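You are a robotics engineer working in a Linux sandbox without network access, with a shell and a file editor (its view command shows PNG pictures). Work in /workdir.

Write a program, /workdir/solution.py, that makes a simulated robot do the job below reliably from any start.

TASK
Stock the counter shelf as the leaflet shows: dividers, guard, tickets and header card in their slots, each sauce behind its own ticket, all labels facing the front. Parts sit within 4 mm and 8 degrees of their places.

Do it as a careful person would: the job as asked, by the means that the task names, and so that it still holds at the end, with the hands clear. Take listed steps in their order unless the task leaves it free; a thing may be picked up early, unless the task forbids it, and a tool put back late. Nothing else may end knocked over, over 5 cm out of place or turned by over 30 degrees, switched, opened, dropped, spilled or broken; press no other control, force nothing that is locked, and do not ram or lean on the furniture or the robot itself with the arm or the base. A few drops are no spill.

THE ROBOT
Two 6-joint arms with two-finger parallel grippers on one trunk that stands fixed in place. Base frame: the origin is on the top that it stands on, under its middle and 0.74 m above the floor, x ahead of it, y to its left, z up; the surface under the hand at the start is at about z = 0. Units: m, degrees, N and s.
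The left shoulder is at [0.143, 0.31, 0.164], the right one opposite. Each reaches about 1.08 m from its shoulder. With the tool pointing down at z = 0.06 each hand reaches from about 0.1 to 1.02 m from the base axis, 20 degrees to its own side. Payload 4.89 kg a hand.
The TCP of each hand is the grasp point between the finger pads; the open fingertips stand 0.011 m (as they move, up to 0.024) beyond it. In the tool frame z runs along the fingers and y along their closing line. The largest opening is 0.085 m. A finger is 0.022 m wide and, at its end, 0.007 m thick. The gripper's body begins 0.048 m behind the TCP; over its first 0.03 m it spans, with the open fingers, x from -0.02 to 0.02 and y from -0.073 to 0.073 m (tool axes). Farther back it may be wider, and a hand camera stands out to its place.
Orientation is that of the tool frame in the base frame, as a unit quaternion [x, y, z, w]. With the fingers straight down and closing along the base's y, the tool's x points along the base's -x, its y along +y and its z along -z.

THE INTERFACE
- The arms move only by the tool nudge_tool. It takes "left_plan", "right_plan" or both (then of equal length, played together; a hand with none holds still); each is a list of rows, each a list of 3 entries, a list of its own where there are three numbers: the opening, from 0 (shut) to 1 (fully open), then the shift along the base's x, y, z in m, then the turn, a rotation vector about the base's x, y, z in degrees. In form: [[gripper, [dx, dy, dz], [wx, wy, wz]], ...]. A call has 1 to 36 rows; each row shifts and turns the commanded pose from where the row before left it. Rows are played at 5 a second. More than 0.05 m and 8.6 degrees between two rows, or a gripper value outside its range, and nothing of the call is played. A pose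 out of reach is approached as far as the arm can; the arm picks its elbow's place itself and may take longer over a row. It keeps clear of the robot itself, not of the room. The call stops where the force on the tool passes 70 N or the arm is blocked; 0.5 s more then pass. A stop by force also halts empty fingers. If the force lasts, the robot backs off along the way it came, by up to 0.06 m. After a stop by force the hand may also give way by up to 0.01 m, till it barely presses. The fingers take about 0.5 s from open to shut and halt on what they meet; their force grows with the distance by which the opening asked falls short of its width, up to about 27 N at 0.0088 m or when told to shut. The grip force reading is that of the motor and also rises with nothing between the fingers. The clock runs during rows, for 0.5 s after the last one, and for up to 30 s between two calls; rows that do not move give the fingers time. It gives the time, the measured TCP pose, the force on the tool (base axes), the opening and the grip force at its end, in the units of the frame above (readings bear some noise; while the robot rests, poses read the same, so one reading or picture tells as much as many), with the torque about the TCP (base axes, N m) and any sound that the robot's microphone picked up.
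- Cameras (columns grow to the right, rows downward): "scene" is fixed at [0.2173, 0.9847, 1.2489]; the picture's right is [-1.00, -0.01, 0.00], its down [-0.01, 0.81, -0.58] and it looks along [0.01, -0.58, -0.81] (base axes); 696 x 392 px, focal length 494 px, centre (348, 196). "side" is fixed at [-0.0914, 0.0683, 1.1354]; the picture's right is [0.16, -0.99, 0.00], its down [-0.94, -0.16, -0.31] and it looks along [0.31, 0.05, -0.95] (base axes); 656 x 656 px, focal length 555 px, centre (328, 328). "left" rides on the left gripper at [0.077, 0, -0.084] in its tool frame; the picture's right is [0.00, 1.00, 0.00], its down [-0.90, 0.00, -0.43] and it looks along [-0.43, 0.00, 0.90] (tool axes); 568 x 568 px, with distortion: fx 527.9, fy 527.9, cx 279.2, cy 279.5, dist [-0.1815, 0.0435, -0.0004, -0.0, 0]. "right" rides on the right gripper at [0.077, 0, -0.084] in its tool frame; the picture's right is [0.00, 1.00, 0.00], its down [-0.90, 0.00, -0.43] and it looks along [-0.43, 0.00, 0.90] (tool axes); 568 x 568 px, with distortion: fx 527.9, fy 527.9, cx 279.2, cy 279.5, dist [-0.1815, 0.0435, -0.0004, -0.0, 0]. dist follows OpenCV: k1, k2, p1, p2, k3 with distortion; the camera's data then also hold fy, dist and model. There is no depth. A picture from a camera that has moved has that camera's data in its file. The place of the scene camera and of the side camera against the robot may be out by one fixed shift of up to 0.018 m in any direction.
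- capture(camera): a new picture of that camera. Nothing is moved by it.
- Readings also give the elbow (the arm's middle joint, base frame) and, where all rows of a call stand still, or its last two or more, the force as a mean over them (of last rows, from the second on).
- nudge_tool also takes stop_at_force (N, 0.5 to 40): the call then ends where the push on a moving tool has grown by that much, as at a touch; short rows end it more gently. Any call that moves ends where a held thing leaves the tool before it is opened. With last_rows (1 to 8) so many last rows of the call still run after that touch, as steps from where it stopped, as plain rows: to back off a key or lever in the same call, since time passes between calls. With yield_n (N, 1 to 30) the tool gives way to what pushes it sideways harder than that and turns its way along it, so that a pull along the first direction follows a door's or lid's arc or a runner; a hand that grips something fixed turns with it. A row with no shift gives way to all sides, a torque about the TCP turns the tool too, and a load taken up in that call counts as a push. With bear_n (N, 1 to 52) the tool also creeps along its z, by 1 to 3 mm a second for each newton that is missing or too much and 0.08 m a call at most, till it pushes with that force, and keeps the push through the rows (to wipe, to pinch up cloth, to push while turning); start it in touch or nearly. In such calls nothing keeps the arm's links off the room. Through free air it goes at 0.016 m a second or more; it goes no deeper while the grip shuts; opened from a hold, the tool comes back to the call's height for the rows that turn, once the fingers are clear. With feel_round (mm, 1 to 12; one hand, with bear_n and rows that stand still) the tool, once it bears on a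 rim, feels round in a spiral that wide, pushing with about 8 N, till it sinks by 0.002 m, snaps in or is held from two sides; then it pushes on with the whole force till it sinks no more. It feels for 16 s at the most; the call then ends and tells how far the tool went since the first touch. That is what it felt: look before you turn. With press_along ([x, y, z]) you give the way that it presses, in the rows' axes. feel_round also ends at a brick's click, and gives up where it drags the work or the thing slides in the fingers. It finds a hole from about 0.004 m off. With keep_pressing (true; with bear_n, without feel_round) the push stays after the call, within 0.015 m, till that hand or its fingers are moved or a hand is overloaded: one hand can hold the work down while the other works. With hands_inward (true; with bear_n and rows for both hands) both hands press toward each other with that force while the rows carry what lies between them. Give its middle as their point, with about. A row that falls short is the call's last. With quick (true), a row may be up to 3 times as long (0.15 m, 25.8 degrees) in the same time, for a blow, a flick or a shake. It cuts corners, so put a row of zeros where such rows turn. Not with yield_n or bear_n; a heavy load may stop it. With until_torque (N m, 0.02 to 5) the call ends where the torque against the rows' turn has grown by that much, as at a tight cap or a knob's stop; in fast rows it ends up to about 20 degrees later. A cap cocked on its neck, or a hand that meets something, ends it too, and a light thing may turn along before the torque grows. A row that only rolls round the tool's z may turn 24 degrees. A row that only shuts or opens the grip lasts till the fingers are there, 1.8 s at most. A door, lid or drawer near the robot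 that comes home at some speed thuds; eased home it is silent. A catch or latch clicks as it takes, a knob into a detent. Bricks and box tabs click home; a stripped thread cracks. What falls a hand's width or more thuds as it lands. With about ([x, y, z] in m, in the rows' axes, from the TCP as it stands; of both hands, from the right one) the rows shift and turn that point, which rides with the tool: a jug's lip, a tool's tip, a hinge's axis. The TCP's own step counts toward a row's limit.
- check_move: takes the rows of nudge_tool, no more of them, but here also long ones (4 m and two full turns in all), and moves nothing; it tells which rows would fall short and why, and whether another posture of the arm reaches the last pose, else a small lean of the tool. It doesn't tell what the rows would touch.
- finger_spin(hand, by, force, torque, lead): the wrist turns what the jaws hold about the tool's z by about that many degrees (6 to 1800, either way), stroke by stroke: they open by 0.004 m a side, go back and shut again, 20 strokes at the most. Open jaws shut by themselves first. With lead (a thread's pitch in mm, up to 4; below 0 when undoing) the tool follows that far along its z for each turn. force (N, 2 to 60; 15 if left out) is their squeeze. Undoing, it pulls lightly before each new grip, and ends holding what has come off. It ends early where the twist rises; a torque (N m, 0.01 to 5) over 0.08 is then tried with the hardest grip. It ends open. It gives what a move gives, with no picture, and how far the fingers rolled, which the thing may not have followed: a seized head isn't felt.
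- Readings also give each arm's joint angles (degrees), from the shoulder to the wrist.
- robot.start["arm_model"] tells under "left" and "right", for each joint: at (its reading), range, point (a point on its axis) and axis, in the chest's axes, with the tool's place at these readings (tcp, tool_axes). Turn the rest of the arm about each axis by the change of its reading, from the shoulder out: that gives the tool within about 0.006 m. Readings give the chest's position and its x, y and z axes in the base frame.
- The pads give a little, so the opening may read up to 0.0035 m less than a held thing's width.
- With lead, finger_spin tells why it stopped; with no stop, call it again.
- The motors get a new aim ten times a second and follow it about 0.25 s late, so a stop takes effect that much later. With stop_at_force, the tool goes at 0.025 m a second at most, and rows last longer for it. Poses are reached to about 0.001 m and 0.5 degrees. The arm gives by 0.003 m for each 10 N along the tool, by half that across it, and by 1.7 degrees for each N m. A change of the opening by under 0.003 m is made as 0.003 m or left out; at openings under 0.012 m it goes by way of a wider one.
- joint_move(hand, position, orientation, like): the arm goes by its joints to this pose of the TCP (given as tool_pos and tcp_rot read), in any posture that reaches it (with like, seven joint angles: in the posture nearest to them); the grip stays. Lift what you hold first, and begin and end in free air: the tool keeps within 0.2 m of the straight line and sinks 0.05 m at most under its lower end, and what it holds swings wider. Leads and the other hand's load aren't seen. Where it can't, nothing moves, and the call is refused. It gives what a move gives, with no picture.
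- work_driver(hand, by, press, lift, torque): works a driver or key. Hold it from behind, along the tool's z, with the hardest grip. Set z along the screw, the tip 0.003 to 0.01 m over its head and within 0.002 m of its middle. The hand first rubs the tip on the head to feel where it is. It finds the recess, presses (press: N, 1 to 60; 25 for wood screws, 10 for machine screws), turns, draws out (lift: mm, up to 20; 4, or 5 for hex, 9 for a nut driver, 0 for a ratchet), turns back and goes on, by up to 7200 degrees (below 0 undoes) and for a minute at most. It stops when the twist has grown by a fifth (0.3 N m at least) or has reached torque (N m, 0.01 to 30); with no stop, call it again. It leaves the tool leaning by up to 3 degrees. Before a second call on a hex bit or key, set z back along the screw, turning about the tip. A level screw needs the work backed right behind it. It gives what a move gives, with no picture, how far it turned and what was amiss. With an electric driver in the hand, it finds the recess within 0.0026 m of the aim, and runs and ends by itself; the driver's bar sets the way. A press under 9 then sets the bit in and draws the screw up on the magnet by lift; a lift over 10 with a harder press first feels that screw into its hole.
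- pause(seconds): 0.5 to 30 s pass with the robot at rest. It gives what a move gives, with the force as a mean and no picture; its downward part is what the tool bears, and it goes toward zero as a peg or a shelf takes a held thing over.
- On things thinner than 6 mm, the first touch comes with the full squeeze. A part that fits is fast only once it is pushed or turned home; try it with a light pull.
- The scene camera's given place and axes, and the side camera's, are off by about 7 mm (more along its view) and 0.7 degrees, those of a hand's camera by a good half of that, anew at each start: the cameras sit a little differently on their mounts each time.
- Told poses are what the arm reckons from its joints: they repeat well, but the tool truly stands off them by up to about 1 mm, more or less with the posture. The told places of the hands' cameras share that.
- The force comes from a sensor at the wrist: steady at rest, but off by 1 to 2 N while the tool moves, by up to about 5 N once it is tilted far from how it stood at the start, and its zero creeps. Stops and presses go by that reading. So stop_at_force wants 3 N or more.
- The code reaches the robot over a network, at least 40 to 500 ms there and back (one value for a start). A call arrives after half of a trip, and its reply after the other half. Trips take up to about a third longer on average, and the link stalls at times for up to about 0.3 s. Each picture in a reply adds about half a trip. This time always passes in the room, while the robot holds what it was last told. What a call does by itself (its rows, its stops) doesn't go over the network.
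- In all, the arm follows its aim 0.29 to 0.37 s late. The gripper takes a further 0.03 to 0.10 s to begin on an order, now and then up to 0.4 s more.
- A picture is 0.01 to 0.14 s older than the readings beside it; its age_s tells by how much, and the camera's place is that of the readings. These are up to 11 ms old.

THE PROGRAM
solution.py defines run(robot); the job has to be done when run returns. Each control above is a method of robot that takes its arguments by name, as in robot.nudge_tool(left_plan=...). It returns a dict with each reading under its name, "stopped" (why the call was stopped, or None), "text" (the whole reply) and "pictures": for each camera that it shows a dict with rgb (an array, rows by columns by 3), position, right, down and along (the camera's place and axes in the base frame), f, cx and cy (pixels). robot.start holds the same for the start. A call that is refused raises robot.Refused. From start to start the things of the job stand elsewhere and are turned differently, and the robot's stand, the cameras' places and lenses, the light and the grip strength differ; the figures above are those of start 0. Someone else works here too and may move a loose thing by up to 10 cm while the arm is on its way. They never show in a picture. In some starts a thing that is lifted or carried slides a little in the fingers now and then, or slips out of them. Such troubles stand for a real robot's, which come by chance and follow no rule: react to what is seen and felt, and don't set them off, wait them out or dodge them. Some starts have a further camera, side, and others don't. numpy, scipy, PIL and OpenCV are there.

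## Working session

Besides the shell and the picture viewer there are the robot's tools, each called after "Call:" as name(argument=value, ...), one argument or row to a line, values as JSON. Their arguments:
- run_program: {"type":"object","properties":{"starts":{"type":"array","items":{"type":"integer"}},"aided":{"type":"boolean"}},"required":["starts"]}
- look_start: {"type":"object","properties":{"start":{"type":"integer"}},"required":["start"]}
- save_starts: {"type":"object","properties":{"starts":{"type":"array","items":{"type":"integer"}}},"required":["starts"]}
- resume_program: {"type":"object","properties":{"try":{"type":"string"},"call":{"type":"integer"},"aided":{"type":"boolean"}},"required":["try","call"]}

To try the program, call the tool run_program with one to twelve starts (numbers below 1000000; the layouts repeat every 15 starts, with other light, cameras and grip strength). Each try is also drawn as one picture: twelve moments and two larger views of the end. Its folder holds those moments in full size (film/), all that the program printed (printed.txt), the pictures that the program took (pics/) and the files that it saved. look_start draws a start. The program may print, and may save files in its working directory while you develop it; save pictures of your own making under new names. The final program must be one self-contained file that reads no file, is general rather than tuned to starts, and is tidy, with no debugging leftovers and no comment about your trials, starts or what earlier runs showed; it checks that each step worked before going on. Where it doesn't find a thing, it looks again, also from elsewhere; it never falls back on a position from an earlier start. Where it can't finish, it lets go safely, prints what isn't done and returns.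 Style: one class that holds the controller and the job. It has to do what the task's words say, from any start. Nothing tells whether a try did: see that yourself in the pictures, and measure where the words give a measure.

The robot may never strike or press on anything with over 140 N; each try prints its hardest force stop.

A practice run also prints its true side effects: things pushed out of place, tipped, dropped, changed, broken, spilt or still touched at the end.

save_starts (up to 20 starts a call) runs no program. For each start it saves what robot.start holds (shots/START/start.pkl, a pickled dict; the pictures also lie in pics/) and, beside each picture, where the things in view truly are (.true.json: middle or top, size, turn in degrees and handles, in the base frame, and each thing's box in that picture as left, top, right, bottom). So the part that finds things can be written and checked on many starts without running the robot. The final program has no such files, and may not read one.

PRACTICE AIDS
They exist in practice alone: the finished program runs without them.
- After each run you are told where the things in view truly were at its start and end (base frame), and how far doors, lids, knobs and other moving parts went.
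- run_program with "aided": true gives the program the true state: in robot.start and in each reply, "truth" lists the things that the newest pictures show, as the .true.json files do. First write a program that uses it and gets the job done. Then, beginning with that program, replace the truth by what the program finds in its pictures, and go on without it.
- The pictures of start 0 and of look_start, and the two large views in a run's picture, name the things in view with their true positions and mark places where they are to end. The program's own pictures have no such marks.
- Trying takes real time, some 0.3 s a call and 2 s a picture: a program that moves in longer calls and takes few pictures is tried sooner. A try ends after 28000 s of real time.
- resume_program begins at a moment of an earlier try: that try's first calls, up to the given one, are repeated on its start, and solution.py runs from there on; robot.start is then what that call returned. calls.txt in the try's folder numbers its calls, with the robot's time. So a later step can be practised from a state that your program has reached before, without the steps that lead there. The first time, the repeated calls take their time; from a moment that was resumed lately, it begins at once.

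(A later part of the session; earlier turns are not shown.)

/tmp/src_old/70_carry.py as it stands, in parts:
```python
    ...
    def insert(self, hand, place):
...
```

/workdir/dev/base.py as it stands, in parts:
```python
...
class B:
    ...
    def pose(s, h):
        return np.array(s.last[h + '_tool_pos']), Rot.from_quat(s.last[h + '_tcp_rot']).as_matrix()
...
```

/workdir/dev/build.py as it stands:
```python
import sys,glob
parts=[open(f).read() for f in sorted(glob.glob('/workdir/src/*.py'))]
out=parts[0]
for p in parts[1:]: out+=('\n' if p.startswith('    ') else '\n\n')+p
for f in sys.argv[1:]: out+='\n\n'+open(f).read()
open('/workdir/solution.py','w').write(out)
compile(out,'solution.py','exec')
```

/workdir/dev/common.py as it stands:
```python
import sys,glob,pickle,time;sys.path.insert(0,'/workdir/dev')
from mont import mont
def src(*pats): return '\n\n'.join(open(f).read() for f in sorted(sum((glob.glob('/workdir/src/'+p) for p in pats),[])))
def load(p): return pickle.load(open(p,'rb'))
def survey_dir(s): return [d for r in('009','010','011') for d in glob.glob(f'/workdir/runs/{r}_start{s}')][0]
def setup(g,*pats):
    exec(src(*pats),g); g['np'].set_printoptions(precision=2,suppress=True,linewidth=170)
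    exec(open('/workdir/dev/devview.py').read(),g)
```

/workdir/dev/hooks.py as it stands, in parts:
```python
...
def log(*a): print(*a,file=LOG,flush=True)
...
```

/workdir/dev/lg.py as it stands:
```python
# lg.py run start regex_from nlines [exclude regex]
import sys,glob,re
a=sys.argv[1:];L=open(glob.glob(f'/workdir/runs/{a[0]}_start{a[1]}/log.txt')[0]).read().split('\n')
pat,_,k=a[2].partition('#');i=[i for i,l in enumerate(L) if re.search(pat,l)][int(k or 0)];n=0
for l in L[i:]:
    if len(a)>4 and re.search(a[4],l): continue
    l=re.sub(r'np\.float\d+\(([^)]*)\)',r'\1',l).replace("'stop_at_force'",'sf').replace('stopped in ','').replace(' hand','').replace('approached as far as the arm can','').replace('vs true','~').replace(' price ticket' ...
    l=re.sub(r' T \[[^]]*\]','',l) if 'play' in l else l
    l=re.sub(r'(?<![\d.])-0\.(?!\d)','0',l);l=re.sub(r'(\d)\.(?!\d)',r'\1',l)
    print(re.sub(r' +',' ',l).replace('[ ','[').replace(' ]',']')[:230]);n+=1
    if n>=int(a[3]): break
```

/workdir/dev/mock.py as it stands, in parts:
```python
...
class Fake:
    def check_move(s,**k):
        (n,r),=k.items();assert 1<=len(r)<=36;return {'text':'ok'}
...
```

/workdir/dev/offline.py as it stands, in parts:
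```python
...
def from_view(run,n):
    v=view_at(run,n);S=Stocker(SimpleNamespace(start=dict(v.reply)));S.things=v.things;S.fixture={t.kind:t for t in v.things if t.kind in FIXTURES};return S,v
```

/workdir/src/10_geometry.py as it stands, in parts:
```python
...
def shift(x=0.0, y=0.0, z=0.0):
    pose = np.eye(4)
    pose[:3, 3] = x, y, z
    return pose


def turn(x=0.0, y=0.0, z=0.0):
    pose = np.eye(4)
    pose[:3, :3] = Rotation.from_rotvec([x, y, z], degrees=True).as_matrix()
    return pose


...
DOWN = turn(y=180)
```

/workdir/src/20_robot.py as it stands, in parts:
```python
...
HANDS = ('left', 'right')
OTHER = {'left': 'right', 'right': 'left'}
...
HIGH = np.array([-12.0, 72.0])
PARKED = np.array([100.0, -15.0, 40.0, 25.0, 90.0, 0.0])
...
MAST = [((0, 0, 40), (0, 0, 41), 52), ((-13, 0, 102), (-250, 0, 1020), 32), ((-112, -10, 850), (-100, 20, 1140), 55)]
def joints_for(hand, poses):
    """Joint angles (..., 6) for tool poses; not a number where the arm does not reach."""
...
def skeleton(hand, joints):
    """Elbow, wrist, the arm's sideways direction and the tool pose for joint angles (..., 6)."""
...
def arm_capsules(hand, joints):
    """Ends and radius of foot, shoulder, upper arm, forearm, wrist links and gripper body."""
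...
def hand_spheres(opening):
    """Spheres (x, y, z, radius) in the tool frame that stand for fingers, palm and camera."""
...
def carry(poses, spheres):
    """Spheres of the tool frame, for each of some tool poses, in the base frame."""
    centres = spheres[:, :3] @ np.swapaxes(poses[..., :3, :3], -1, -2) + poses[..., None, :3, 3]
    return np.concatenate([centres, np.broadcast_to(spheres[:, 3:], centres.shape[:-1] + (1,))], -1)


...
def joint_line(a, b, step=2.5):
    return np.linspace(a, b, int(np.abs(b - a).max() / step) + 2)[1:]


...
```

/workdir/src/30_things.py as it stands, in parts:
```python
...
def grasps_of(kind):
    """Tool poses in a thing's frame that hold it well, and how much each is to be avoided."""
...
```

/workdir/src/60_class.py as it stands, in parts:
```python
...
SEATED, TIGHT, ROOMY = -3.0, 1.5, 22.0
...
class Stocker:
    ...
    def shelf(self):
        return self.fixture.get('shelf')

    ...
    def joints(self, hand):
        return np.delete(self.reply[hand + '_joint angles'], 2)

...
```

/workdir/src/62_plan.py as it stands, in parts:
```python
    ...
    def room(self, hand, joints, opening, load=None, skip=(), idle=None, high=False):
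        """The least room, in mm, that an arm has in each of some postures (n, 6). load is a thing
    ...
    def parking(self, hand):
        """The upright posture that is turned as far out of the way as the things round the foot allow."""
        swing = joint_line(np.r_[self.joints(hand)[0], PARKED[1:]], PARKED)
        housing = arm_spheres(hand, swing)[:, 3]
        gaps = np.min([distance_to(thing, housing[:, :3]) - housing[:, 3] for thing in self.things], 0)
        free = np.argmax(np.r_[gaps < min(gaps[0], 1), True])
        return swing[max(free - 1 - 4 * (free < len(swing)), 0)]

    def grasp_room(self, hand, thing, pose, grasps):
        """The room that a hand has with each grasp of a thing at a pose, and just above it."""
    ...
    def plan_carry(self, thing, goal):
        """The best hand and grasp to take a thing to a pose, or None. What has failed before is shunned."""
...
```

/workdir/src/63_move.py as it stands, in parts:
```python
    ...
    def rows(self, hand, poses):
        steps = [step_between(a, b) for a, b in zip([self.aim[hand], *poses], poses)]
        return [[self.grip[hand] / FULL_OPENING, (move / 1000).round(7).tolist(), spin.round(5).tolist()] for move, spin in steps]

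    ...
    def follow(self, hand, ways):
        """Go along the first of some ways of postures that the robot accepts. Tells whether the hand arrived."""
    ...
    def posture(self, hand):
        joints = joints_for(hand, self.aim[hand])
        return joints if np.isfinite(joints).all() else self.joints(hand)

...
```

Call:
run_program(
  starts=[0,1,2,4,5,6,7,8,10,12,13,14],
  aided=true,
)

```text
start 0: the program ran to its end; ended at 1830 s after 814 calls; force stops 0; side effects: none; picture: runs/020_start0/film.png
truly, at the start (base frame, m): shelf divider middle [0.254, -0.102, 0.032], turned 8.0 degrees; shelf divider middle [0.261, -0.15, 0.032], turned 8.0 degrees; shelf divider middle [0.267, -0.198, 0.032], turned 8.0 degrees; front guard middle [0.236, -0.302, 0.022], turned 8.0 degrees; header card middle [0.23, -0.257, 0.046], turned 8.0 degrees; peanut butter price ticket middle [0.088, -0.216, 0.028], turned -82.0 degrees; sesame paste price ticket middle [0.149, -0.208, 0.028], turned -82.0 degrees; hot pot dip price ticket middle [0.077, -0.139, 0.028], turned -82.0 degrees; oyster sauce price ticket middle [0.139, -0.13, 0.028], turned -82.0 degrees; small sesame paste jar middle [0.28, 0.579, 0.044], turned -68.0 degrees; small peanut butter jar middle [0.243, 0.51, 0.044], turned -153.0 degrees; small hot pot dip jar middle [0.207, 0.441, 0.052], turned -43.0 degrees; small peanut butter jar middle [0.349, 0.543, 0.044], turned 162.0 degrees; small sesame paste jar middle [0.312, 0.474, 0.044], turned -138.0 degrees; small hot pot dip jar middle [0.276, 0.405, 0.052], turned -103.0 degrees; small oyster sauce bottle middle [0.382, 0.437, 0.063], turned -173.0 degrees
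truly, at the end (base frame, m): shelf divider middle [0.289, 0.044, 0.074], turned 0.0 degrees; shelf divider middle [0.289, 0.12, 0.074], turned 0.0 degrees; shelf divider middle [0.289, 0.196, 0.074], turned 0.0 degrees; front guard middle [0.22, 0.12, 0.064], turned -90.0 degrees; header card middle [0.361, 0.12, 0.188], turned -90.0 degrees; peanut butter price ticket middle [0.186, 0.234, 0.028], turned -90.0 degrees; sesame paste price ticket middle [0.186, 0.158, 0.028], turned -91.0 degrees; hot pot dip price ticket middle [0.186, 0.082, 0.028], turned -90.0 degrees; oyster sauce price ticket middle [0.186, 0.006, 0.028], turned -90.0 degrees; small sesame paste jar middle [0.259, 0.157, 0.09], turned -93.0 degrees; small peanut butter jar middle [0.259, 0.234, 0.09], turned -88.0 degrees; small hot pot dip jar middle [0.207, 0.441, 0.052], turned -43.0 degrees; small peanut butter jar middle [0.318, 0.234, 0.09], turned -88.0 degrees; small sesame paste jar middle [0.318, 0.157, 0.09], turned -91.0 degrees; small hot pot dip jar middle [0.318, 0.083, 0.098], turned -91.0 degrees; small oyster sauce bottle middle [0.318, 0.005, 0.109], turned -90.0 degrees
Trying again: cannot read the ticket.
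Trying again: no way to the hot pot.
Trying again: no way to the hot pot.
Trying again: no way to the hot pot.
Trying again: no way to the hot pot.
Trying again: no way to the hot pot.
Trying again: no way to the hot pot.
Giving up: cannot get the hot pot into its place.
Not done: hot pot

start 1: the program ran to its end; ended at 1616 s after 688 calls; force stops 0; side effects: none; picture: runs/020_start1/film.png
truly, at the start (base frame, m): shelf divider middle [0.343, -0.236, 0.032], turned 17.0 degrees; shelf divider middle [0.357, -0.282, 0.032], turned 17.0 degrees; shelf divider middle [0.372, -0.328, 0.032], turned 17.0 degrees; front guard middle [0.359, -0.436, 0.022], turned 17.0 degrees; header card middle [0.345, -0.393, 0.046], turned 17.0 degrees; peanut butter price ticket middle [0.198, -0.376, 0.028], turned -73.0 degrees; sesame paste price ticket middle [0.257, -0.358, 0.028], turned -73.0 degrees; hot pot dip price ticket middle [0.175, -0.302, 0.028], turned -73.0 degrees; oyster sauce price ticket middle [0.234, -0.283, 0.028], turned -73.0 degrees; small sesame paste jar middle [0.304, 0.421, 0.044], turned -20.0 degrees; small peanut butter jar middle [0.331, 0.348, 0.044], turned -105.0 degrees; small hot pot dip jar middle [0.358, 0.274, 0.052], turned 5.0 degrees; small peanut butter jar middle [0.378, 0.448, 0.044], turned -150.0 degrees; small sesame paste jar middle [0.404, 0.374, 0.044], turned -90.0 degrees; small hot pot dip jar middle [0.431, 0.301, 0.052], turned -55.0 degrees; small oyster sauce bottle middle [0.478, 0.401, 0.063], turned -125.0 degrees
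truly, at the end (base frame, m): shelf divider middle [0.339, -0.056, 0.074], turned 0.0 degrees; shelf divider middle [0.339, 0.02, 0.074], turned 0.0 degrees; shelf divider middle [0.339, 0.096, 0.074], turned 0.0 degrees; front guard middle [0.27, 0.02, 0.064], turned -90.0 degrees; header card middle [0.411, 0.019, 0.188], turned -90.0 degrees; peanut butter price ticket middle [0.236, 0.134, 0.028], turned -90.0 degrees; sesame paste price ticket middle [0.236, 0.058, 0.028], turned -90.0 degrees; hot pot dip price ticket middle [0.236, -0.018, 0.028], turned -90.0 degrees; oyster sauce price ticket middle [0.236, -0.095, 0.028], turned -90.0 degrees; small sesame paste jar middle [0.368, 0.057, 0.09], turned -91.0 degrees; small peanut butter jar middle [0.309, 0.133, 0.09], turned -91.0 degrees; small hot pot dip jar middle [0.31, -0.018, 0.098], turned -91.0 degrees; small peanut butter jar middle [0.368, 0.133, 0.09], turned -89.0 degrees; small sesame paste jar middle [0.31, 0.057, 0.09], turned -92.0 degrees; small hot pot dip jar middle [0.367, -0.019, 0.098], turned -92.0 degrees; small oyster sauce bottle middle [0.368, -0.093, 0.109], turned -90.0 degrees
The shelf is stocked.

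start 2: the program ran to its end; ended at 765 s after 332 calls; force stops 0; side effects: none; picture: runs/020_start2/film.png
truly, at the start (base frame, m): shelf divider middle [0.252, -0.125, 0.032], turned -1.0 degrees; shelf divider middle [0.251, -0.173, 0.032], turned -1.0 degrees; shelf divider middle [0.25, -0.221, 0.032], turned -1.0 degrees; front guard middle [0.204, -0.319, 0.022], turned -1.0 degrees; header card middle [0.204, -0.274, 0.046], turned -1.0 degrees; peanut butter price ticket middle [0.07, -0.212, 0.028], turned -91.0 degrees; sesame paste price ticket middle [0.132, -0.213, 0.028], turned -91.0 degrees; hot pot dip price ticket middle [0.072, -0.134, 0.028], turned -91.0 degrees; oyster sauce price ticket middle [0.134, -0.135, 0.028], turned -91.0 degrees; small sesame paste jar middle [0.312, 0.565, 0.044], turned -66.0 degrees; small peanut butter jar middle [0.278, 0.495, 0.044], turned -151.0 degrees; small hot pot dip jar middle [0.244, 0.425, 0.052], turned -41.0 degrees; small peanut butter jar middle [0.382, 0.531, 0.044], turned 164.0 degrees; small sesame paste jar middle [0.348, 0.461, 0.044], turned -136.0 degrees; small hot pot dip jar middle [0.314, 0.391, 0.052], turned -101.0 degrees; small oyster sauce bottle middle [0.418, 0.427, 0.063], turned -171.0 degrees
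truly, at the end (base frame, m): shelf divider middle [0.289, 0.044, 0.074], turned 0.0 degrees; shelf divider middle [0.289, 0.12, 0.074], turned 0.0 degrees; shelf divider middle [0.289, 0.196, 0.074], turned 0.0 degrees; front guard middle [0.22, 0.119, 0.064], turned -90.0 degrees; header card middle [0.361, 0.12, 0.188], turned -90.0 degrees; peanut butter price ticket middle [0.186, 0.234, 0.028], turned -90.0 degrees; sesame paste price ticket middle [0.158, -0.215, 0.014], turned -91.0 degrees; hot pot dip price ticket middle [0.072, -0.136, 0.028], turned -91.0 degrees; oyster sauce price ticket middle [0.134, -0.137, 0.028], turned -91.0 degrees; small sesame paste jar middle [0.312, 0.565, 0.044], turned -66.0 degrees; small peanut butter jar middle [0.278, 0.495, 0.044], turned -151.0 degrees; small hot pot dip jar middle [0.244, 0.425, 0.052], turned -41.0 degrees; small peanut butter jar middle [0.382, 0.531, 0.044], turned 164.0 degrees; small sesame paste jar middle [0.348, 0.461, 0.044], turned -136.0 degrees; small hot pot dip jar middle [0.314, 0.391, 0.052], turned -101.0 degrees; small oyster sauce bottle middle [0.418, 0.427, 0.063], turned -171.0 degrees
Trying again: cannot read the ticket.
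Giving up: cannot find the sesame ticket.
Not done: peanut, sesame ticket, sesame, hot pot ticket, hot pot, oyster ticket, oyster

start 4: the program ran to its end; ended at 624 s after 285 calls; force stops 0; side effects: none; picture: runs/020_start4/film.png
truly, at the start (base frame, m): shelf divider middle [0.345, -0.156, 0.032], turned -10.0 degrees; shelf divider middle [0.337, -0.203, 0.032], turned -10.0 degrees; shelf divider middle [0.328, -0.251, 0.032], turned -10.0 degrees; front guard middle [0.266, -0.34, 0.022], turned -10.0 degrees; header card middle [0.274, -0.296, 0.046], turned -10.0 degrees; peanut butter price ticket middle [0.152, -0.213, 0.028], turned -100.0 degrees; sesame paste price ticket middle [0.213, -0.224, 0.028], turned -100.0 degrees; hot pot dip price ticket middle [0.166, -0.136, 0.028], turned -100.0 degrees; oyster sauce price ticket middle [0.227, -0.147, 0.028], turned -100.0 degrees; small sesame paste jar middle [0.27, 0.505, 0.044], turned -36.0 degrees; small peanut butter jar middle [0.274, 0.427, 0.044], turned -121.0 degrees; small hot pot dip jar middle [0.279, 0.35, 0.052], turned -11.0 degrees; small peanut butter jar middle [0.347, 0.51, 0.044], turned -166.0 degrees; small sesame paste jar middle [0.352, 0.432, 0.044], turned -106.0 degrees; small hot pot dip jar middle [0.357, 0.354, 0.052], turned -71.0 degrees; small oyster sauce bottle middle [0.43, 0.437, 0.063], turned -141.0 degrees
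truly, at the end (base frame, m): shelf divider middle [0.289, -0.006, 0.074], turned 0.0 degrees; shelf divider middle [0.289, 0.07, 0.074], turned 0.0 degrees; shelf divider middle [0.289, 0.146, 0.074], turned 0.0 degrees; front guard middle [0.22, 0.07, 0.064], turned -90.0 degrees; header card middle [0.361, 0.071, 0.188], turned -90.0 degrees; peanut butter price ticket middle [0.121, -0.206, 0.006], turned -104.0 degrees; sesame paste price ticket middle [0.211, -0.224, 0.028], turned -100.0 degrees; hot pot dip price ticket middle [0.164, -0.137, 0.028], turned -100.0 degrees; oyster sauce price ticket middle [0.225, -0.148, 0.028], turned -100.0 degrees; small sesame paste jar middle [0.27, 0.505, 0.044], turned -36.0 degrees; small peanut butter jar middle [0.274, 0.427, 0.044], turned -121.0 degrees; small hot pot dip jar middle [0.279, 0.35, 0.052], turned -11.0 degrees; small peanut butter jar middle [0.347, 0.51, 0.044], turned -166.0 degrees; small sesame paste jar middle [0.352, 0.432, 0.044], turned -106.0 degrees; small hot pot dip jar middle [0.357, 0.354, 0.052], turned -71.0 degrees; small oyster sauce bottle middle [0.43, 0.437, 0.063], turned -141.0 degrees
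Trying again: cannot read the ticket.
Giving up: cannot find the peanut ticket.
Not done: peanut ticket, peanut, sesame ticket, sesame, hot pot ticket, hot pot, oyster ticket, oyster

start 5: the program ran to its end; ended at 1167 s after 495 calls; force stops 0; side effects: none; picture: runs/020_start5/film.png
truly, at the start (base frame, m): shelf divider middle [0.338, -0.291, 0.032], turned 20.0 degrees; shelf divider middle [0.355, -0.336, 0.032], turned 20.0 degrees; shelf divider middle [0.371, -0.381, 0.032], turned 20.0 degrees; front guard middle [0.363, -0.489, 0.022], turned 20.0 degrees; header card middle [0.348, -0.447, 0.046], turned 20.0 degrees; peanut butter price ticket middle [0.2, -0.438, 0.028], turned -70.0 degrees; sesame paste price ticket middle [0.258, -0.416, 0.028], turned -70.0 degrees; hot pot dip price ticket middle [0.173, -0.364, 0.028], turned -70.0 degrees; oyster sauce price ticket middle [0.231, -0.343, 0.028], turned -70.0 degrees; small sesame paste jar middle [0.246, 0.365, 0.044], turned -47.0 degrees; small peanut butter jar middle [0.237, 0.287, 0.044], turned -132.0 degrees; small hot pot dip jar middle [0.227, 0.21, 0.052], turned -22.0 degrees; small peanut butter jar middle [0.324, 0.355, 0.044], turned -177.0 degrees; small sesame paste jar middle [0.314, 0.278, 0.044], turned -117.0 degrees; small hot pot dip jar middle [0.305, 0.201, 0.052], turned -82.0 degrees; small oyster sauce bottle middle [0.392, 0.268, 0.063], turned -152.0 degrees
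truly, at the end (base frame, m): shelf divider middle [0.339, -0.106, 0.074], turned 0.0 degrees; shelf divider middle [0.339, -0.03, 0.074], turned 0.0 degrees; shelf divider middle [0.34, 0.046, 0.074], turned 0.0 degrees; front guard middle [0.27, -0.03, 0.064], turned -90.0 degrees; header card middle [0.411, -0.03, 0.188], turned -90.0 degrees; peanut butter price ticket middle [0.209, -0.421, 0.028], turned -77.0 degrees; sesame paste price ticket middle [0.236, 0.007, 0.028], turned -90.0 degrees; hot pot dip price ticket middle [0.236, -0.068, 0.028], turned -90.0 degrees; oyster sauce price ticket middle [0.236, -0.144, 0.028], turned -90.0 degrees; small sesame paste jar middle [0.246, 0.365, 0.044], turned -47.0 degrees; small peanut butter jar middle [0.237, 0.287, 0.044], turned -132.0 degrees; small hot pot dip jar middle [0.227, 0.21, 0.052], turned -22.0 degrees; small peanut butter jar middle [0.324, 0.355, 0.044], turned -177.0 degrees; small sesame paste jar middle [0.314, 0.278, 0.044], turned -117.0 degrees; small hot pot dip jar middle [0.305, 0.201, 0.052], turned -82.0 degrees; small oyster sauce bottle middle [0.392, 0.268, 0.063], turned -152.0 degrees
Trying again: no way to the peanut ticket.
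Trying again: no way to the peanut ticket.
Trying again: no way to the peanut ticket.
Trying again: no way to the peanut ticket.
Trying again: no way to the peanut ticket.
Trying again: no way to the peanut ticket.
Giving up: cannot get the peanut ticket into its place.
Not done: peanut ticket, peanut, sesame, hot pot, oyster

start 6: the program ran to its end; ended at 2297 s after 863 calls; force stops 0; side effects: none; picture: runs/020_start6/film.png
truly, at the start (base frame, m): shelf divider middle [0.328, -0.267, 0.032], turned 4.0 degrees; shelf divider middle [0.332, -0.315, 0.032], turned 4.0 degrees; shelf divider middle [0.336, -0.363, 0.032], turned 4.0 degrees; front guard middle [0.298, -0.465, 0.022], turned 4.0 degrees; header card middle [0.295, -0.42, 0.046], turned 4.0 degrees; peanut butter price ticket middle [0.156, -0.371, 0.028], turned -86.0 degrees; sesame paste price ticket middle [0.217, -0.366, 0.028], turned -86.0 degrees; hot pot dip price ticket middle [0.15, -0.293, 0.028], turned -86.0 degrees; oyster sauce price ticket middle [0.212, -0.288, 0.028], turned -86.0 degrees; small sesame paste jar middle [0.212, 0.39, 0.044], turned -25.0 degrees; small peanut butter jar middle [0.232, 0.315, 0.044], turned -110.0 degrees; small hot pot dip jar middle [0.252, 0.239, 0.052], turned 0.0 degrees; small peanut butter jar middle [0.288, 0.41, 0.044], turned -155.0 degrees; small sesame paste jar middle [0.307, 0.334, 0.044], turned -95.0 degrees; small hot pot dip jar middle [0.327, 0.259, 0.052], turned -60.0 degrees; small oyster sauce bottle middle [0.383, 0.354, 0.063], turned -130.0 degrees
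truly, at the end (base frame, m): shelf divider middle [0.339, -0.106, 0.074], turned 0.0 degrees; shelf divider middle [0.339, -0.03, 0.074], turned 0.0 degrees; shelf divider middle [0.339, 0.046, 0.074], turned 0.0 degrees; front guard middle [0.27, -0.03, 0.064], turned -90.0 degrees; header card middle [0.411, -0.03, 0.188], turned -90.0 degrees; peanut butter price ticket middle [0.236, 0.084, 0.028], turned -90.0 degrees; sesame paste price ticket middle [0.236, 0.008, 0.028], turned -90.0 degrees; hot pot dip price ticket middle [0.236, -0.068, 0.028], turned -90.0 degrees; oyster sauce price ticket middle [0.237, -0.144, 0.028], turned -90.0 degrees; small sesame paste jar middle [0.367, 0.007, 0.09], turned -93.0 degrees; small peanut butter jar middle [0.368, 0.084, 0.09], turned -89.0 degrees; small hot pot dip jar middle [0.309, -0.068, 0.098], turned -90.0 degrees; small peanut butter jar middle [0.309, 0.084, 0.09], turned -88.0 degrees; small sesame paste jar middle [0.309, 0.008, 0.09], turned -93.0 degrees; small hot pot dip jar middle [0.367, -0.069, 0.098], turned -89.0 degrees; small oyster sauce bottle middle [0.367, -0.144, 0.109], turned -90.0 degrees
The shelf is stocked.

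start 7: the program ran to its end; ended at 1782 s after 773 calls; force stops 0; side effects: none; picture: runs/020_start7/film.png
truly, at the start (base frame, m): shelf divider middle [0.416, -0.378, 0.032], turned -14.0 degrees; shelf divider middle [0.404, -0.425, 0.032], turned -14.0 degrees; shelf divider middle [0.392, -0.471, 0.032], turned -14.0 degrees; front guard middle [0.324, -0.556, 0.022], turned -14.0 degrees; header card middle [0.335, -0.512, 0.046], turned -14.0 degrees; peanut butter price ticket middle [0.219, -0.421, 0.028], turned -104.0 degrees; sesame paste price ticket middle [0.279, -0.436, 0.028], turned -104.0 degrees; hot pot dip price ticket middle [0.239, -0.345, 0.028], turned -104.0 degrees; oyster sauce price ticket middle [0.299, -0.36, 0.028], turned -104.0 degrees; small sesame paste jar middle [0.169, 0.293, 0.044], turned -36.0 degrees; small peanut butter jar middle [0.175, 0.215, 0.044], turned -121.0 degrees; small hot pot dip jar middle [0.181, 0.137, 0.052], turned -11.0 degrees; small peanut butter jar middle [0.247, 0.299, 0.044], turned -166.0 degrees; small sesame paste jar middle [0.253, 0.221, 0.044], turned -106.0 degrees; small hot pot dip jar middle [0.259, 0.143, 0.052], turned -71.0 degrees; small oyster sauce bottle middle [0.331, 0.227, 0.063], turned -141.0 degrees
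truly, at the end (base frame, m): shelf divider middle [0.339, -0.206, 0.074], turned 0.0 degrees; shelf divider middle [0.339, -0.13, 0.074], turned 0.0 degrees; shelf divider middle [0.339, -0.054, 0.074], turned 0.0 degrees; front guard middle [0.27, -0.131, 0.064], turned -90.0 degrees; header card middle [0.411, -0.129, 0.188], turned -90.0 degrees; peanut butter price ticket middle [0.236, -0.016, 0.028], turned -90.0 degrees; sesame paste price ticket middle [0.237, -0.093, 0.028], turned -90.0 degrees; hot pot dip price ticket middle [0.236, -0.168, 0.028], turned -90.0 degrees; oyster sauce price ticket middle [0.237, -0.243, 0.028], turned -90.0 degrees; small sesame paste jar middle [0.309, -0.093, 0.09], turned -93.0 degrees; small peanut butter jar middle [0.309, -0.015, 0.09], turned -89.0 degrees; small hot pot dip jar middle [0.368, -0.169, 0.098], turned -92.0 degrees; small peanut butter jar middle [0.367, -0.016, 0.09], turned -92.0 degrees; small sesame paste jar middle [0.367, -0.092, 0.09], turned -89.0 degrees; small hot pot dip jar middle [0.308, -0.168, 0.098], turned -92.0 degrees; small oyster sauce bottle middle [0.367, -0.243, 0.109], turned -90.0 degrees
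The shelf is stocked.

start 8: the program ran to its end; ended at 2169 s after 877 calls; force stops 0; side effects: none; picture: runs/020_start8/film.png
truly, at the start (base frame, m): shelf divider middle [0.378, -0.294, 0.032], turned -4.0 degrees; shelf divider middle [0.375, -0.342, 0.032], turned -4.0 degrees; shelf divider middle [0.372, -0.39, 0.032], turned -4.0 degrees; front guard middle [0.321, -0.486, 0.022], turned -4.0 degrees; header card middle [0.323, -0.441, 0.046], turned -4.0 degrees; peanut butter price ticket middle [0.192, -0.373, 0.028], turned -94.0 degrees; sesame paste price ticket middle [0.254, -0.376, 0.028], turned -94.0 degrees; hot pot dip price ticket middle [0.197, -0.295, 0.028], turned -94.0 degrees; oyster sauce price ticket middle [0.259, -0.299, 0.028], turned -94.0 degrees; small sesame paste jar middle [0.218, 0.408, 0.044], turned -37.0 degrees; small peanut butter jar middle [0.222, 0.33, 0.044], turned -122.0 degrees; small hot pot dip jar middle [0.226, 0.253, 0.052], turned -12.0 degrees; small peanut butter jar middle [0.296, 0.412, 0.044], turned -167.0 degrees; small sesame paste jar middle [0.3, 0.334, 0.044], turned -107.0 degrees; small hot pot dip jar middle [0.304, 0.256, 0.052], turned -72.0 degrees; small oyster sauce bottle middle [0.378, 0.338, 0.063], turned -142.0 degrees
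truly, at the end (base frame, m): shelf divider middle [0.339, -0.106, 0.074], turned 0.0 degrees; shelf divider middle [0.339, -0.03, 0.074], turned 0.0 degrees; shelf divider middle [0.339, 0.046, 0.074], turned 0.0 degrees; front guard middle [0.27, -0.03, 0.064], turned -90.0 degrees; header card middle [0.411, -0.03, 0.188], turned -90.0 degrees; peanut butter price ticket middle [0.236, 0.084, 0.028], turned -90.0 degrees; sesame paste price ticket middle [0.236, 0.008, 0.028], turned -90.0 degrees; hot pot dip price ticket middle [0.236, -0.067, 0.028], turned -90.0 degrees; oyster sauce price ticket middle [0.236, -0.144, 0.028], turned -90.0 degrees; small sesame paste jar middle [0.368, 0.008, 0.09], turned -92.0 degrees; small peanut butter jar middle [0.369, 0.083, 0.09], turned -92.0 degrees; small hot pot dip jar middle [0.31, -0.068, 0.098], turned -91.0 degrees; small peanut butter jar middle [0.309, 0.084, 0.09], turned -90.0 degrees; small sesame paste jar middle [0.309, 0.008, 0.09], turned -92.0 degrees; small hot pot dip jar middle [0.367, -0.069, 0.098], turned -168.0 degrees; small oyster sauce bottle middle [0.367, -0.144, 0.109], turned -91.0 degrees
Trying again: the header is not where it was.
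Trying again: no way with the hot pot.
Giving up: cannot get the hot pot into its place.
Not done: hot pot

start 10: the program ran to its end; ended at 1542 s after 615 calls; force stops 0; side effects: none; picture: runs/020_start10/film.png
truly, at the start (base frame, m): shelf divider middle [0.393, -0.374, 0.032], turned -13.0 degrees; shelf divider middle [0.382, -0.42, 0.032], turned -13.0 degrees; shelf divider middle [0.372, -0.467, 0.032], turned -13.0 degrees; front guard middle [0.306, -0.554, 0.022], turned -13.0 degrees; header card middle [0.316, -0.51, 0.046], turned -13.0 degrees; peanut butter price ticket middle [0.197, -0.422, 0.028], turned -103.0 degrees; sesame paste price ticket middle [0.258, -0.436, 0.028], turned -103.0 degrees; hot pot dip price ticket middle [0.214, -0.346, 0.028], turned -103.0 degrees; oyster sauce price ticket middle [0.275, -0.36, 0.028], turned -103.0 degrees; small sesame paste jar middle [0.145, 0.254, 0.044], turned -37.0 degrees; small peanut butter jar middle [0.148, 0.176, 0.044], turned -122.0 degrees; small hot pot dip jar middle [0.152, 0.098, 0.052], turned -12.0 degrees; small peanut butter jar middle [0.222, 0.258, 0.044], turned -167.0 degrees; small sesame paste jar middle [0.226, 0.18, 0.044], turned -107.0 degrees; small hot pot dip jar middle [0.23, 0.102, 0.052], turned -72.0 degrees; small oyster sauce bottle middle [0.304, 0.183, 0.063], turned -142.0 degrees
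truly, at the end (base frame, m): shelf divider middle [0.339, -0.206, 0.074], turned 0.0 degrees; shelf divider middle [0.339, -0.13, 0.074], turned 0.0 degrees; shelf divider middle [0.339, -0.054, 0.074], turned 0.0 degrees; front guard middle [0.27, -0.129, 0.064], turned -90.0 degrees; header card middle [0.411, -0.13, 0.188], turned -90.0 degrees; peanut butter price ticket middle [0.236, -0.016, 0.028], turned -90.0 degrees; sesame paste price ticket middle [0.236, -0.092, 0.028], turned -90.0 degrees; hot pot dip price ticket middle [0.237, -0.169, 0.028], turned -90.0 degrees; oyster sauce price ticket middle [0.236, -0.244, 0.028], turned -90.0 degrees; small sesame paste jar middle [0.368, -0.092, 0.09], turned -89.0 degrees; small peanut butter jar middle [0.369, -0.016, 0.09], turned -90.0 degrees; small hot pot dip jar middle [0.366, -0.168, 0.098], turned -88.0 degrees; small peanut butter jar middle [0.309, -0.016, 0.09], turned -92.0 degrees; small sesame paste jar middle [0.31, -0.092, 0.09], turned -91.0 degrees; small hot pot dip jar middle [0.308, -0.168, 0.098], turned -88.0 degrees; small oyster sauce bottle middle [0.367, -0.244, 0.109], turned -90.0 degrees
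The shelf is stocked.

start 12: the program ran to its end; ended at 1947 s after 780 calls; force stops 0; side effects: none; picture: runs/020_start12/film.png
truly, at the start (base frame, m): shelf divider middle [0.416, -0.318, 0.032], turned -15.0 degrees; shelf divider middle [0.404, -0.365, 0.032], turned -15.0 degrees; shelf divider middle [0.392, -0.411, 0.032], turned -15.0 degrees; front guard middle [0.323, -0.495, 0.022], turned -15.0 degrees; header card middle [0.335, -0.452, 0.046], turned -15.0 degrees; peanut butter price ticket middle [0.219, -0.36, 0.028], turned -105.0 degrees; sesame paste price ticket middle [0.279, -0.375, 0.028], turned -105.0 degrees; hot pot dip price ticket middle [0.239, -0.284, 0.028], turned -105.0 degrees; oyster sauce price ticket middle [0.299, -0.3, 0.028], turned -105.0 degrees; small sesame paste jar middle [0.278, 0.428, 0.044], turned -61.0 degrees; small peanut butter jar middle [0.25, 0.355, 0.044], turned -146.0 degrees; small hot pot dip jar middle [0.222, 0.282, 0.052], turned -36.0 degrees; small peanut butter jar middle [0.35, 0.4, 0.044], turned 169.0 degrees; small sesame paste jar middle [0.323, 0.327, 0.044], turned -131.0 degrees; small hot pot dip jar middle [0.295, 0.254, 0.052], turned -96.0 degrees; small oyster sauce bottle middle [0.396, 0.3, 0.063], turned -166.0 degrees
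truly, at the end (base frame, m): shelf divider middle [0.339, -0.106, 0.074], turned 0.0 degrees; shelf divider middle [0.339, -0.03, 0.074], turned 0.0 degrees; shelf divider middle [0.34, 0.046, 0.074], turned 0.0 degrees; front guard middle [0.27, -0.03, 0.064], turned -90.0 degrees; header card middle [0.411, -0.03, 0.188], turned -90.0 degrees; peanut butter price ticket middle [0.236, 0.084, 0.028], turned -90.0 degrees; sesame paste price ticket middle [0.236, 0.007, 0.028], turned -90.0 degrees; hot pot dip price ticket middle [0.236, -0.067, 0.028], turned -90.0 degrees; oyster sauce price ticket middle [0.236, -0.143, 0.028], turned -90.0 degrees; small sesame paste jar middle [0.368, 0.008, 0.09], turned -88.0 degrees; small peanut butter jar middle [0.367, 0.084, 0.09], turned -91.0 degrees; small hot pot dip jar middle [0.367, -0.069, 0.098], turned -93.0 degrees; small peanut butter jar middle [0.31, 0.082, 0.09], turned -92.0 degrees; small sesame paste jar middle [0.31, 0.007, 0.09], turned -93.0 degrees; small hot pot dip jar middle [0.309, -0.068, 0.098], turned -92.0 degrees; small oyster sauce bottle middle [0.368, -0.145, 0.109], turned -91.0 degrees
Trying again: the header has slipped out of the fingers.
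Trying again: the guard has slipped out of the fingers.
Trying again: the fingers meet something at the peanut.
The shelf is stocked.

start 13: the program ran to its end; ended at 1246 s after 481 calls; force stops 0; side effects: none; picture: runs/020_start13/film.png
truly, at the start (base frame, m): shelf divider middle [0.353, -0.349, 0.032], turned 4.0 degrees; shelf divider middle [0.356, -0.397, 0.032], turned 4.0 degrees; shelf divider middle [0.359, -0.445, 0.032], turned 4.0 degrees; front guard middle [0.321, -0.547, 0.022], turned 4.0 degrees; header card middle [0.318, -0.502, 0.046], turned 4.0 degrees; peanut butter price ticket middle [0.179, -0.451, 0.028], turned -86.0 degrees; sesame paste price ticket middle [0.241, -0.447, 0.028], turned -86.0 degrees; hot pot dip price ticket middle [0.174, -0.373, 0.028], turned -86.0 degrees; oyster sauce price ticket middle [0.236, -0.369, 0.028], turned -86.0 degrees; small sesame paste jar middle [0.157, 0.237, 0.044], turned -27.0 degrees; small peanut butter jar middle [0.174, 0.161, 0.044], turned -112.0 degrees; small hot pot dip jar middle [0.192, 0.085, 0.052], turned -2.0 degrees; small peanut butter jar middle [0.233, 0.255, 0.044], turned -157.0 degrees; small sesame paste jar middle [0.25, 0.179, 0.044], turned -97.0 degrees; small hot pot dip jar middle [0.268, 0.103, 0.052], turned -62.0 degrees; small oyster sauce bottle middle [0.326, 0.197, 0.063], turned -132.0 degrees
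truly, at the end (base frame, m): shelf divider middle [0.339, -0.206, 0.074], turned 0.0 degrees; shelf divider middle [0.339, -0.13, 0.074], turned 0.0 degrees; shelf divider middle [0.339, -0.054, 0.074], turned 0.0 degrees; front guard middle [0.27, -0.13, 0.064], turned -90.0 degrees; header card middle [0.411, -0.13, 0.188], turned -90.0 degrees; peanut butter price ticket middle [0.208, -0.449, 0.028], turned -86.0 degrees; sesame paste price ticket middle [0.236, -0.092, 0.028], turned -90.0 degrees; hot pot dip price ticket middle [0.236, -0.168, 0.028], turned -90.0 degrees; oyster sauce price ticket middle [0.236, -0.244, 0.028], turned -90.0 degrees; small sesame paste jar middle [0.157, 0.237, 0.044], turned -27.0 degrees; small peanut butter jar middle [0.174, 0.161, 0.044], turned -112.0 degrees; small hot pot dip jar middle [0.192, 0.085, 0.052], turned -2.0 degrees; small peanut butter jar middle [0.233, 0.255, 0.044], turned -157.0 degrees; small sesame paste jar middle [0.25, 0.179, 0.044], turned -97.0 degrees; small hot pot dip jar middle [0.268, 0.103, 0.052], turned -62.0 degrees; small oyster sauce bottle middle [0.326, 0.197, 0.063], turned -132.0 degrees
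Trying again: no way to the peanut ticket.
Trying again: no way to the peanut ticket.
Trying again: no way to the peanut ticket.
Trying again: no way to the peanut ticket.
Trying again: no way to the peanut ticket.
Trying again: no way to the peanut ticket.
Giving up: cannot get the peanut ticket into its place.
Not done: peanut ticket, peanut, sesame, hot pot, oyster

start 14: the program ran to its end; ended at 1238 s after 542 calls; force stops 0; side effects: none; picture: runs/020_start14/film.png
truly, at the start (base frame, m): shelf divider middle [0.341, -0.194, 0.032], turned 25.0 degrees; shelf divider middle [0.361, -0.237, 0.032], turned 25.0 degrees; shelf divider middle [0.382, -0.281, 0.032], turned 25.0 degrees; front guard middle [0.383, -0.389, 0.022], turned 25.0 degrees; header card middle [0.364, -0.349, 0.046], turned 25.0 degrees; peanut butter price ticket middle [0.216, -0.352, 0.028], turned -65.0 degrees; sesame paste price ticket middle [0.272, -0.325, 0.028], turned -65.0 degrees; hot pot dip price ticket middle [0.183, -0.281, 0.028], turned -65.0 degrees; oyster sauce price ticket middle [0.239, -0.255, 0.028], turned -65.0 degrees; small sesame paste jar middle [0.402, 0.477, 0.044], turned -65.0 degrees; small peanut butter jar middle [0.369, 0.406, 0.044], turned -150.0 degrees; small hot pot dip jar middle [0.336, 0.335, 0.052], turned -40.0 degrees; small peanut butter jar middle [0.473, 0.444, 0.044], turned 165.0 degrees; small sesame paste jar middle [0.44, 0.373, 0.044], turned -135.0 degrees; small hot pot dip jar middle [0.407, 0.302, 0.052], turned -100.0 degrees; small oyster sauce bottle middle [0.511, 0.341, 0.063], turned -170.0 degrees
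truly, at the end (base frame, m): shelf divider middle [0.339, -0.006, 0.074], turned 0.0 degrees; shelf divider middle [0.34, 0.07, 0.074], turned 0.0 degrees; shelf divider middle [0.34, 0.146, 0.074], turned 0.0 degrees; front guard middle [0.27, 0.07, 0.064], turned -90.0 degrees; header card middle [0.411, 0.069, 0.188], turned -90.0 degrees; peanut butter price ticket middle [0.236, 0.183, 0.028], turned -90.0 degrees; sesame paste price ticket middle [0.236, 0.108, 0.028], turned -90.0 degrees; hot pot dip price ticket middle [0.237, 0.033, 0.028], turned -90.0 degrees; oyster sauce price ticket middle [0.236, -0.045, 0.028], turned -90.0 degrees; small sesame paste jar middle [0.402, 0.477, 0.044], turned -65.0 degrees; small peanut butter jar middle [0.369, 0.406, 0.044], turned -150.0 degrees; small hot pot dip jar middle [0.366, 0.032, 0.098], turned -92.0 degrees; small peanut butter jar middle [0.473, 0.444, 0.044], turned 165.0 degrees; small sesame paste jar middle [0.44, 0.373, 0.044], turned -135.0 degrees; small hot pot dip jar middle [0.309, 0.031, 0.098], turned -91.0 degrees; small oyster sauce bottle middle [0.366, -0.044, 0.109], turned -91.0 degrees
Trying again: the left arm cannot get out of the way.
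Giving up: the left arm cannot get out of the way.
Traceback (most recent call last):
  File "solution.py", line 1765, in run
    try: Stocker(Spy(robot)).work()
         ~~~~~~~~~~~~~~~~~~~~~~~~^^
  File "solution.py", line 1685, in work
    self.withdraw()
    ~~~~~~~~~~~~~^^
  File "solution.py", line 1740, in g
    try: r=f(self,*a,**k)
           ~^^^^^^^^^^^^^
  File "solution.py", line 1634, in withdraw
    self.park(hand)
    ~~~~~~~~~^^^^^^
  File "solution.py", line 1153, in park
    raise RuntimeError(f'the {hand} arm cannot get out of the way')
RuntimeError: the left arm cannot get out of the way
```

```bash
cd /workdir; for d in runs/020_start*; do echo $d $(grep -c '  check ' $d/log.txt); done | tr '\n' ' '; echo; grep -h '  check ' runs/020_start*/log.txt | sed 's/row [0-9, ]*//g; s/short by [0-9.]* m and [0-9.]* degrees//; s/\[[^]]*\]//g' | cut -c1-230 | sort | uniq -c | sort -rn | head -20; python3 dev/lg.py 020 5 '> deliver peanut ticket' 9 ; python3 dev/lg.py 020 13 '> deliver peanut ticket' 8;  python3 dev/lg.py 020 14 '> deliver sesame (l|r)' 40 'refit|^pic'
```

```text
runs/020_start0 12 runs/020_start1 0 runs/020_start10 0 runs/020_start12 0 runs/020_start13 25 runs/020_start14 0 runs/020_start2 1 runs/020_start4 0 runs/020_start5 30 runs/020_start6 0 runs/020_start7 0 runs/020_start8 0 
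     54   check left hand would fall short: (: the arm would meet the robot's body; ; no clear posture reaches the last pose from here; it does with the tool turned by  degrees about the base axes)
     12   check right hand would fall short: (: the arm would meet the robot's body; ; no clear posture reaches the last pose from here; it does with the tool turned by  degrees about the base axes)
      1   check right hand would fall short: (: the arm would meet the robot's body; ; another posture of the arm reaches the last pose)
      1   check right hand would fall short: (: the arm can't take that pose from this posture; ; another posture of the arm reaches the las
> deliver peanut ticket left tilt 0 at [0 0 52] t 550.1 call 238
 play r n28 t558 [-99 -290 687.8] err [0.1 0.7 -0.9] [0 0 0.14] F [-0.1 0.4 0.6] op 85.1 
 play l n1 t561 [-99 290 687.8] err [1.1 -0.3 0.8] [0.26 0.22 0.18] F [0.4 -0.5 -0.3] op 13.9 
 check left would fall short: row 31, 32, 33, 34, 35, 36 (row 31: the arm would meet the robot's body; short by 0.012 m and 0.0 degrees; no clear posture reaches the last pose from here; it does with the tool turned by [-14.0, -5.
 check left would fall short: row 31, 32, 33, 34, 35, 36 (row 31: the arm would meet the robot's body; short by 0.015 m and 0.0 degrees; no clear posture reaches the last pose from here; it does with the tool turned by [-14.0, -5.
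 check left would fall short: row 29, 30, 31, 32, 33, 34, 35, 36 (row 29: the arm would meet the robot's body; short by 0.006 m and 0.0 degrees; no clear posture reaches the last pose from here; it does with the tool turned by [-1
 check left would fall short: row 31, 32, 33, 34, 35, 36 (row 31: the arm would meet the robot's body; short by 0.012 m and 0.0 degrees; no clear posture reaches the last pose from here; it does with the tool turned by [-14.0, -5.
 check left would fall short: row 32, 33, 34, 35, 36 (row 32: the arm would meet the robot's body; short by 0.02 m and 0.0 degrees; no clear posture reaches the last pose from here; it does with the tool turned by [-14.0, -5.0, 0.
!! deliver no way to the peanut ticket
> deliver peanut ticket left tilt 0 at [0 0 52] t 836.5 call 325
 play r n43 t851 [-99 -290 687.8] err [1.1 -0.5 0.5] [-0.09 0.07 -0.34] F [0.1 0.7 -0.4] op 84.6 
 check left would fall short: row 30, 31, 32, 33, 34, 35, 36 (row 30: the arm would meet the robot's body; short by 0.028 m and 0.0 degrees; no clear posture reaches the last pose from here; it does with the tool turned by [-15.0,
 check left would fall short: row 30, 31, 32, 33, 34, 35, 36 (row 30: the arm would meet the robot's body; short by 0.037 m and 1.0 degrees; no clear posture reaches the last pose from here; it does with the tool turned by [-15.0,
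 check left would fall short: row 28, 29, 30, 31, 32, 33, 34, 35, 36 (row 28: the arm would meet the robot's body; short by 0.038 m and 2.0 degrees; no clear posture reaches the last pose from here; it does with the tool turned by
 check left would fall short: row 31, 32, 33, 34, 35, 36 (row 31: the arm would meet the robot's body; short by 0.03 m and 0.0 degrees; no clear posture reaches the last pose from here; it does with the tool turned by [-15.0, -1.0
 check left would fall short: row 30, 31, 32, 33, 34, 35, 36 (row 30: the arm would meet the robot's body; short by 0.029 m and 0.0 degrees; no clear posture reaches the last pose from here; it does with the tool turned by [-15.0,
!! deliver no way to the peanut ticket
> deliver sesame right tilt 20 at [1 -3 81] t 1237.8 call 542
!! deliver the left arm cannot get out of the way
> recover sesame t 1237.8 call 542
> withdraw t 1237.8 call 542
!! withdraw the left arm cannot get out of the way
!! recover the left arm cannot get out of the way
> withdraw t 1237.8 call 542
!! withdraw the left arm cannot get out of the way
Traceback (most recent call last):
 File "solution.py", line 1765, in run
 try: Stocker(Spy(robot)).work()
 ~~~~~~~~~~~~~~~~~~~~~~~~^^
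 File "solution.py", line 1685, in work
 self.withdraw()
 ~~~~~~~~~~~~~^^
 File "solution.py", line 1740, in g
 try: r=f(self,*a,**k)
 ~^^^^^^^^^^^^^
 File "solution.py", line 1634, in withdraw
 self.park(hand)
 ~~~~~~~~~^^^^^^
 File "solution.py", line 1153, in park
 raise RuntimeError(f'the {hand} arm cannot get out of the way')
RuntimeError: the left arm cannot get out of the way
```

```bash
cd /workdir; cat > dev/pairs.py <<'E'
import sys,re;sys.path.insert(0,'/workdir/dev')
from offline import *
NM='foot sh1 sh2 upper fore w1 w2 body hand cam'.split()
def parts(h,q,op=14):
    C=arm_capsules(h,q);P=[np.c_[np.linspace(a,b,25),np.full(25,r)] for a,b,r in C];H=hand_spheres(op);T=skeleton(h,q)[3]
    return P+[carry(T,H[H[:,0]<40]),carry(T,H[H[:,0]>=40])]
def gap(A,B): return (np.linalg.norm(A[:,None,:3]-B[:,:3],axis=2)-A[:,None,3]-B[:,3]).min()
def pairs(h,q,qo,op=14):
    A,B=parts(h,q,op),parts(OTHER[h],qo);R={}
    for i in range(3,10):
        for j in range(10): R[NM[i],'o'+NM[j]]=gap(A[i],B[j])
        for j,(a,b,r) in enumerate(MAST): R[NM[i],f'mast{j}']=gap(A[i],np.c_[np.linspace(a,b,80),np.full(80,r)])
        for j in range(0,i-2): R[NM[i],NM[j]]=gap(A[i],A[j])
    return R
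def top(R,n=5): return ' '.join(f'{a}-{b}:{v:.0f}' for (a,b),v in sorted(R.items(),key=lambda x:x[1])[:n])
def last_view(run,st,pat):
    n=0
    for l in open(f'/workdir/runs/{run}_start{st}/log.txt'):
        if l.startswith('pic'): n=int(l.split()[1])
        if re.search(pat,l): return n
if __name__=='__main__':
    for st,kind,near,hand in((5,'ticket',(205,-430),'left'),(13,'ticket',(205,-450),'left'),(0,'hot pot',(207,441),'right')):
        S,v=from_view(f'020_start{st}/../020_start{st}',last_view('020',st,'no way to'))
        t=min((t for t in S.things if t.kind==kind),key=lambda t:np.linalg.norm(t.pose[:2,3]-near));G,c=grasps_of(kind)
        goal=S.shelf.pose@(S.places['peanut ticket'][0] if kind=='ticket' else S.places[kind][1])
        for h in HANDS:
            a,b=S.grasp_room(h,t,t.pose,G),S.grasp_room(h,t,goal,G);print(st,h,'src',(a>TIGHT).sum(),a.max().round(1),'goal',(b>TIGHT).sum(),'both',((a>TIGHT)&(b>TIGHT)).sum())
        p=S.plan_carry(t,goal);q=joints_for(p.hand,shift(z=60)@t.pose@p.grasp);print(p.hand,q,top(pairs(p.hand,q,S.parking(OTHER[p.hand]))))
    best={}
    for f in glob.glob('/workdir/runs/020_*/v*.pkl'):
        r=load(f)['reply'];Q={h:np.delete(r[h+'_joint angles'],2) for h in HANDS}
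        for h in HANDS:
            if r[h+'_tool_pos'][2]<.4:
                for k,x in pairs(h,Q[h],Q[OTHER[h]]).items(): best[k]=min(best.get(k,999),x)
    print(top(best,40))
E
time python3 dev/pairs.py
```

```text
5 left src 4 18.5 goal 38 both 4
5 right src 0 -34.7 goal 38 both 0
left [71.72 59.7  32.63 92.33 89.91  2.26] hand-osh1:6 upper-foot:26 upper-mast1:38 cam-osh1:39 hand-ofoot:40
13 left src 18 17.3 goal 26 both 14
13 right src 0 -19.8 goal 26 both 0
left [ 71.68  63.73  24.78  88.6   90.32 165.76] hand-osh1:10 upper-foot:26 upper-mast1:31 hand-ofoot:48 body-osh1:57
0 left src 46 15.3 goal 172 both 19
0 right src 69 21.1 goal 172 both 60
right [  71.41   60.98   24.09   85.06   90.   -104.4 ] upper-foot:26 upper-mast1:37 hand-osh1:45 body-fore:60 hand-ofoot:71
hand-osh1:5 w1-mast1:7 cam-mast1:9 w2-mast1:13 upper-mast1:15 hand-ohand:17 hand-sh2:18 cam-osh1:19 body-mast1:23 cam-sh2:24 hand-ofoot:25 w1-ohand:25 hand-ow1:25 upper-foot:26 hand-ocam:26 cam-ohand:26 fore-ow2:28 w2-ofore:28 hand-mast1:31 w2-ohand:32 hand-ow2:32 cam-osh2:33 body-ohand:35 hand-obody:35 body-fore:37 body-osh1:38 fore-obody:38 body-ofore:38 w1-ow2:40 w2-ow1:40 cam-sh1:41 hand-upper:43 fore-sh1:43 hand-sh1:44 hand-fore:46 upper-ocam:49 cam-oupper:49 cam-upper:49 w1-sh2:50 w1-obody:50
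real	0m11.734s
user	0m11.328s
sys	0m0.355s
```

```bash
cd /workdir; cat > dev/x4.py <<'E'
import pickle,re
def run(robot):
    S=Stocker(robot);rng=np.random.default_rng(int(1000*robot.start['left_tool_pos'][0]));out=[]
    for h in HANDS:
        now=S.posture(h);S.follow(h,[np.r_[[now],joint_line(now,np.r_[now[0],HIGH,HIGH.sum(),90,now[5]])]])
    for hand in HANDS:
        o=OTHER[hand];now=S.posture(o);S.follow(o,[np.r_[[now],joint_line(now,PARKED)]])
        now=S.posture(hand);S.follow(hand,[np.r_[[now],joint_line(now,np.r_[30,HIGH,HIGH.sum(),90,0])]]);now=S.posture(hand)
        n=0
        while n<350:
            T=shift(rng.uniform(30,480),rng.uniform(-560,560),rng.uniform(40,300))@turn(z=rng.uniform(-180,180))@turn(y=rng.normal()*25)@turn(z=rng.uniform(-180,180))@DOWN
            q=joints_for(hand,T)
            if not np.isfinite(q).all(): continue
            r=S.room(hand,q[None],14)[0]
            if r<-60 or (r>30 and (q[0]<55 or q[1]<35)): continue
            top=joints_for(hand,shift(z=120)@T)
            if not np.isfinite(top).all(): continue
            Q=np.r_[np.linspace(now,top,19)[1:],joints_for(hand,np.array([shift(z=z)@T for z in np.linspace(120,0,19)[1:]]))]
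            if not np.isfinite(Q).all(): continue
            try: t=robot.check_move(**{hand+'_plan':S.rows(hand,skeleton(hand,Q)[3])})['text']
            except robot.Refused as e: continue
            out.append((hand,Q,S.joints(o),t));n+=1
        pickle.dump(out,open('probe.pkl','wb'))
E
python3 dev/build.py dev/x4.py
```

```text
(no output)
```

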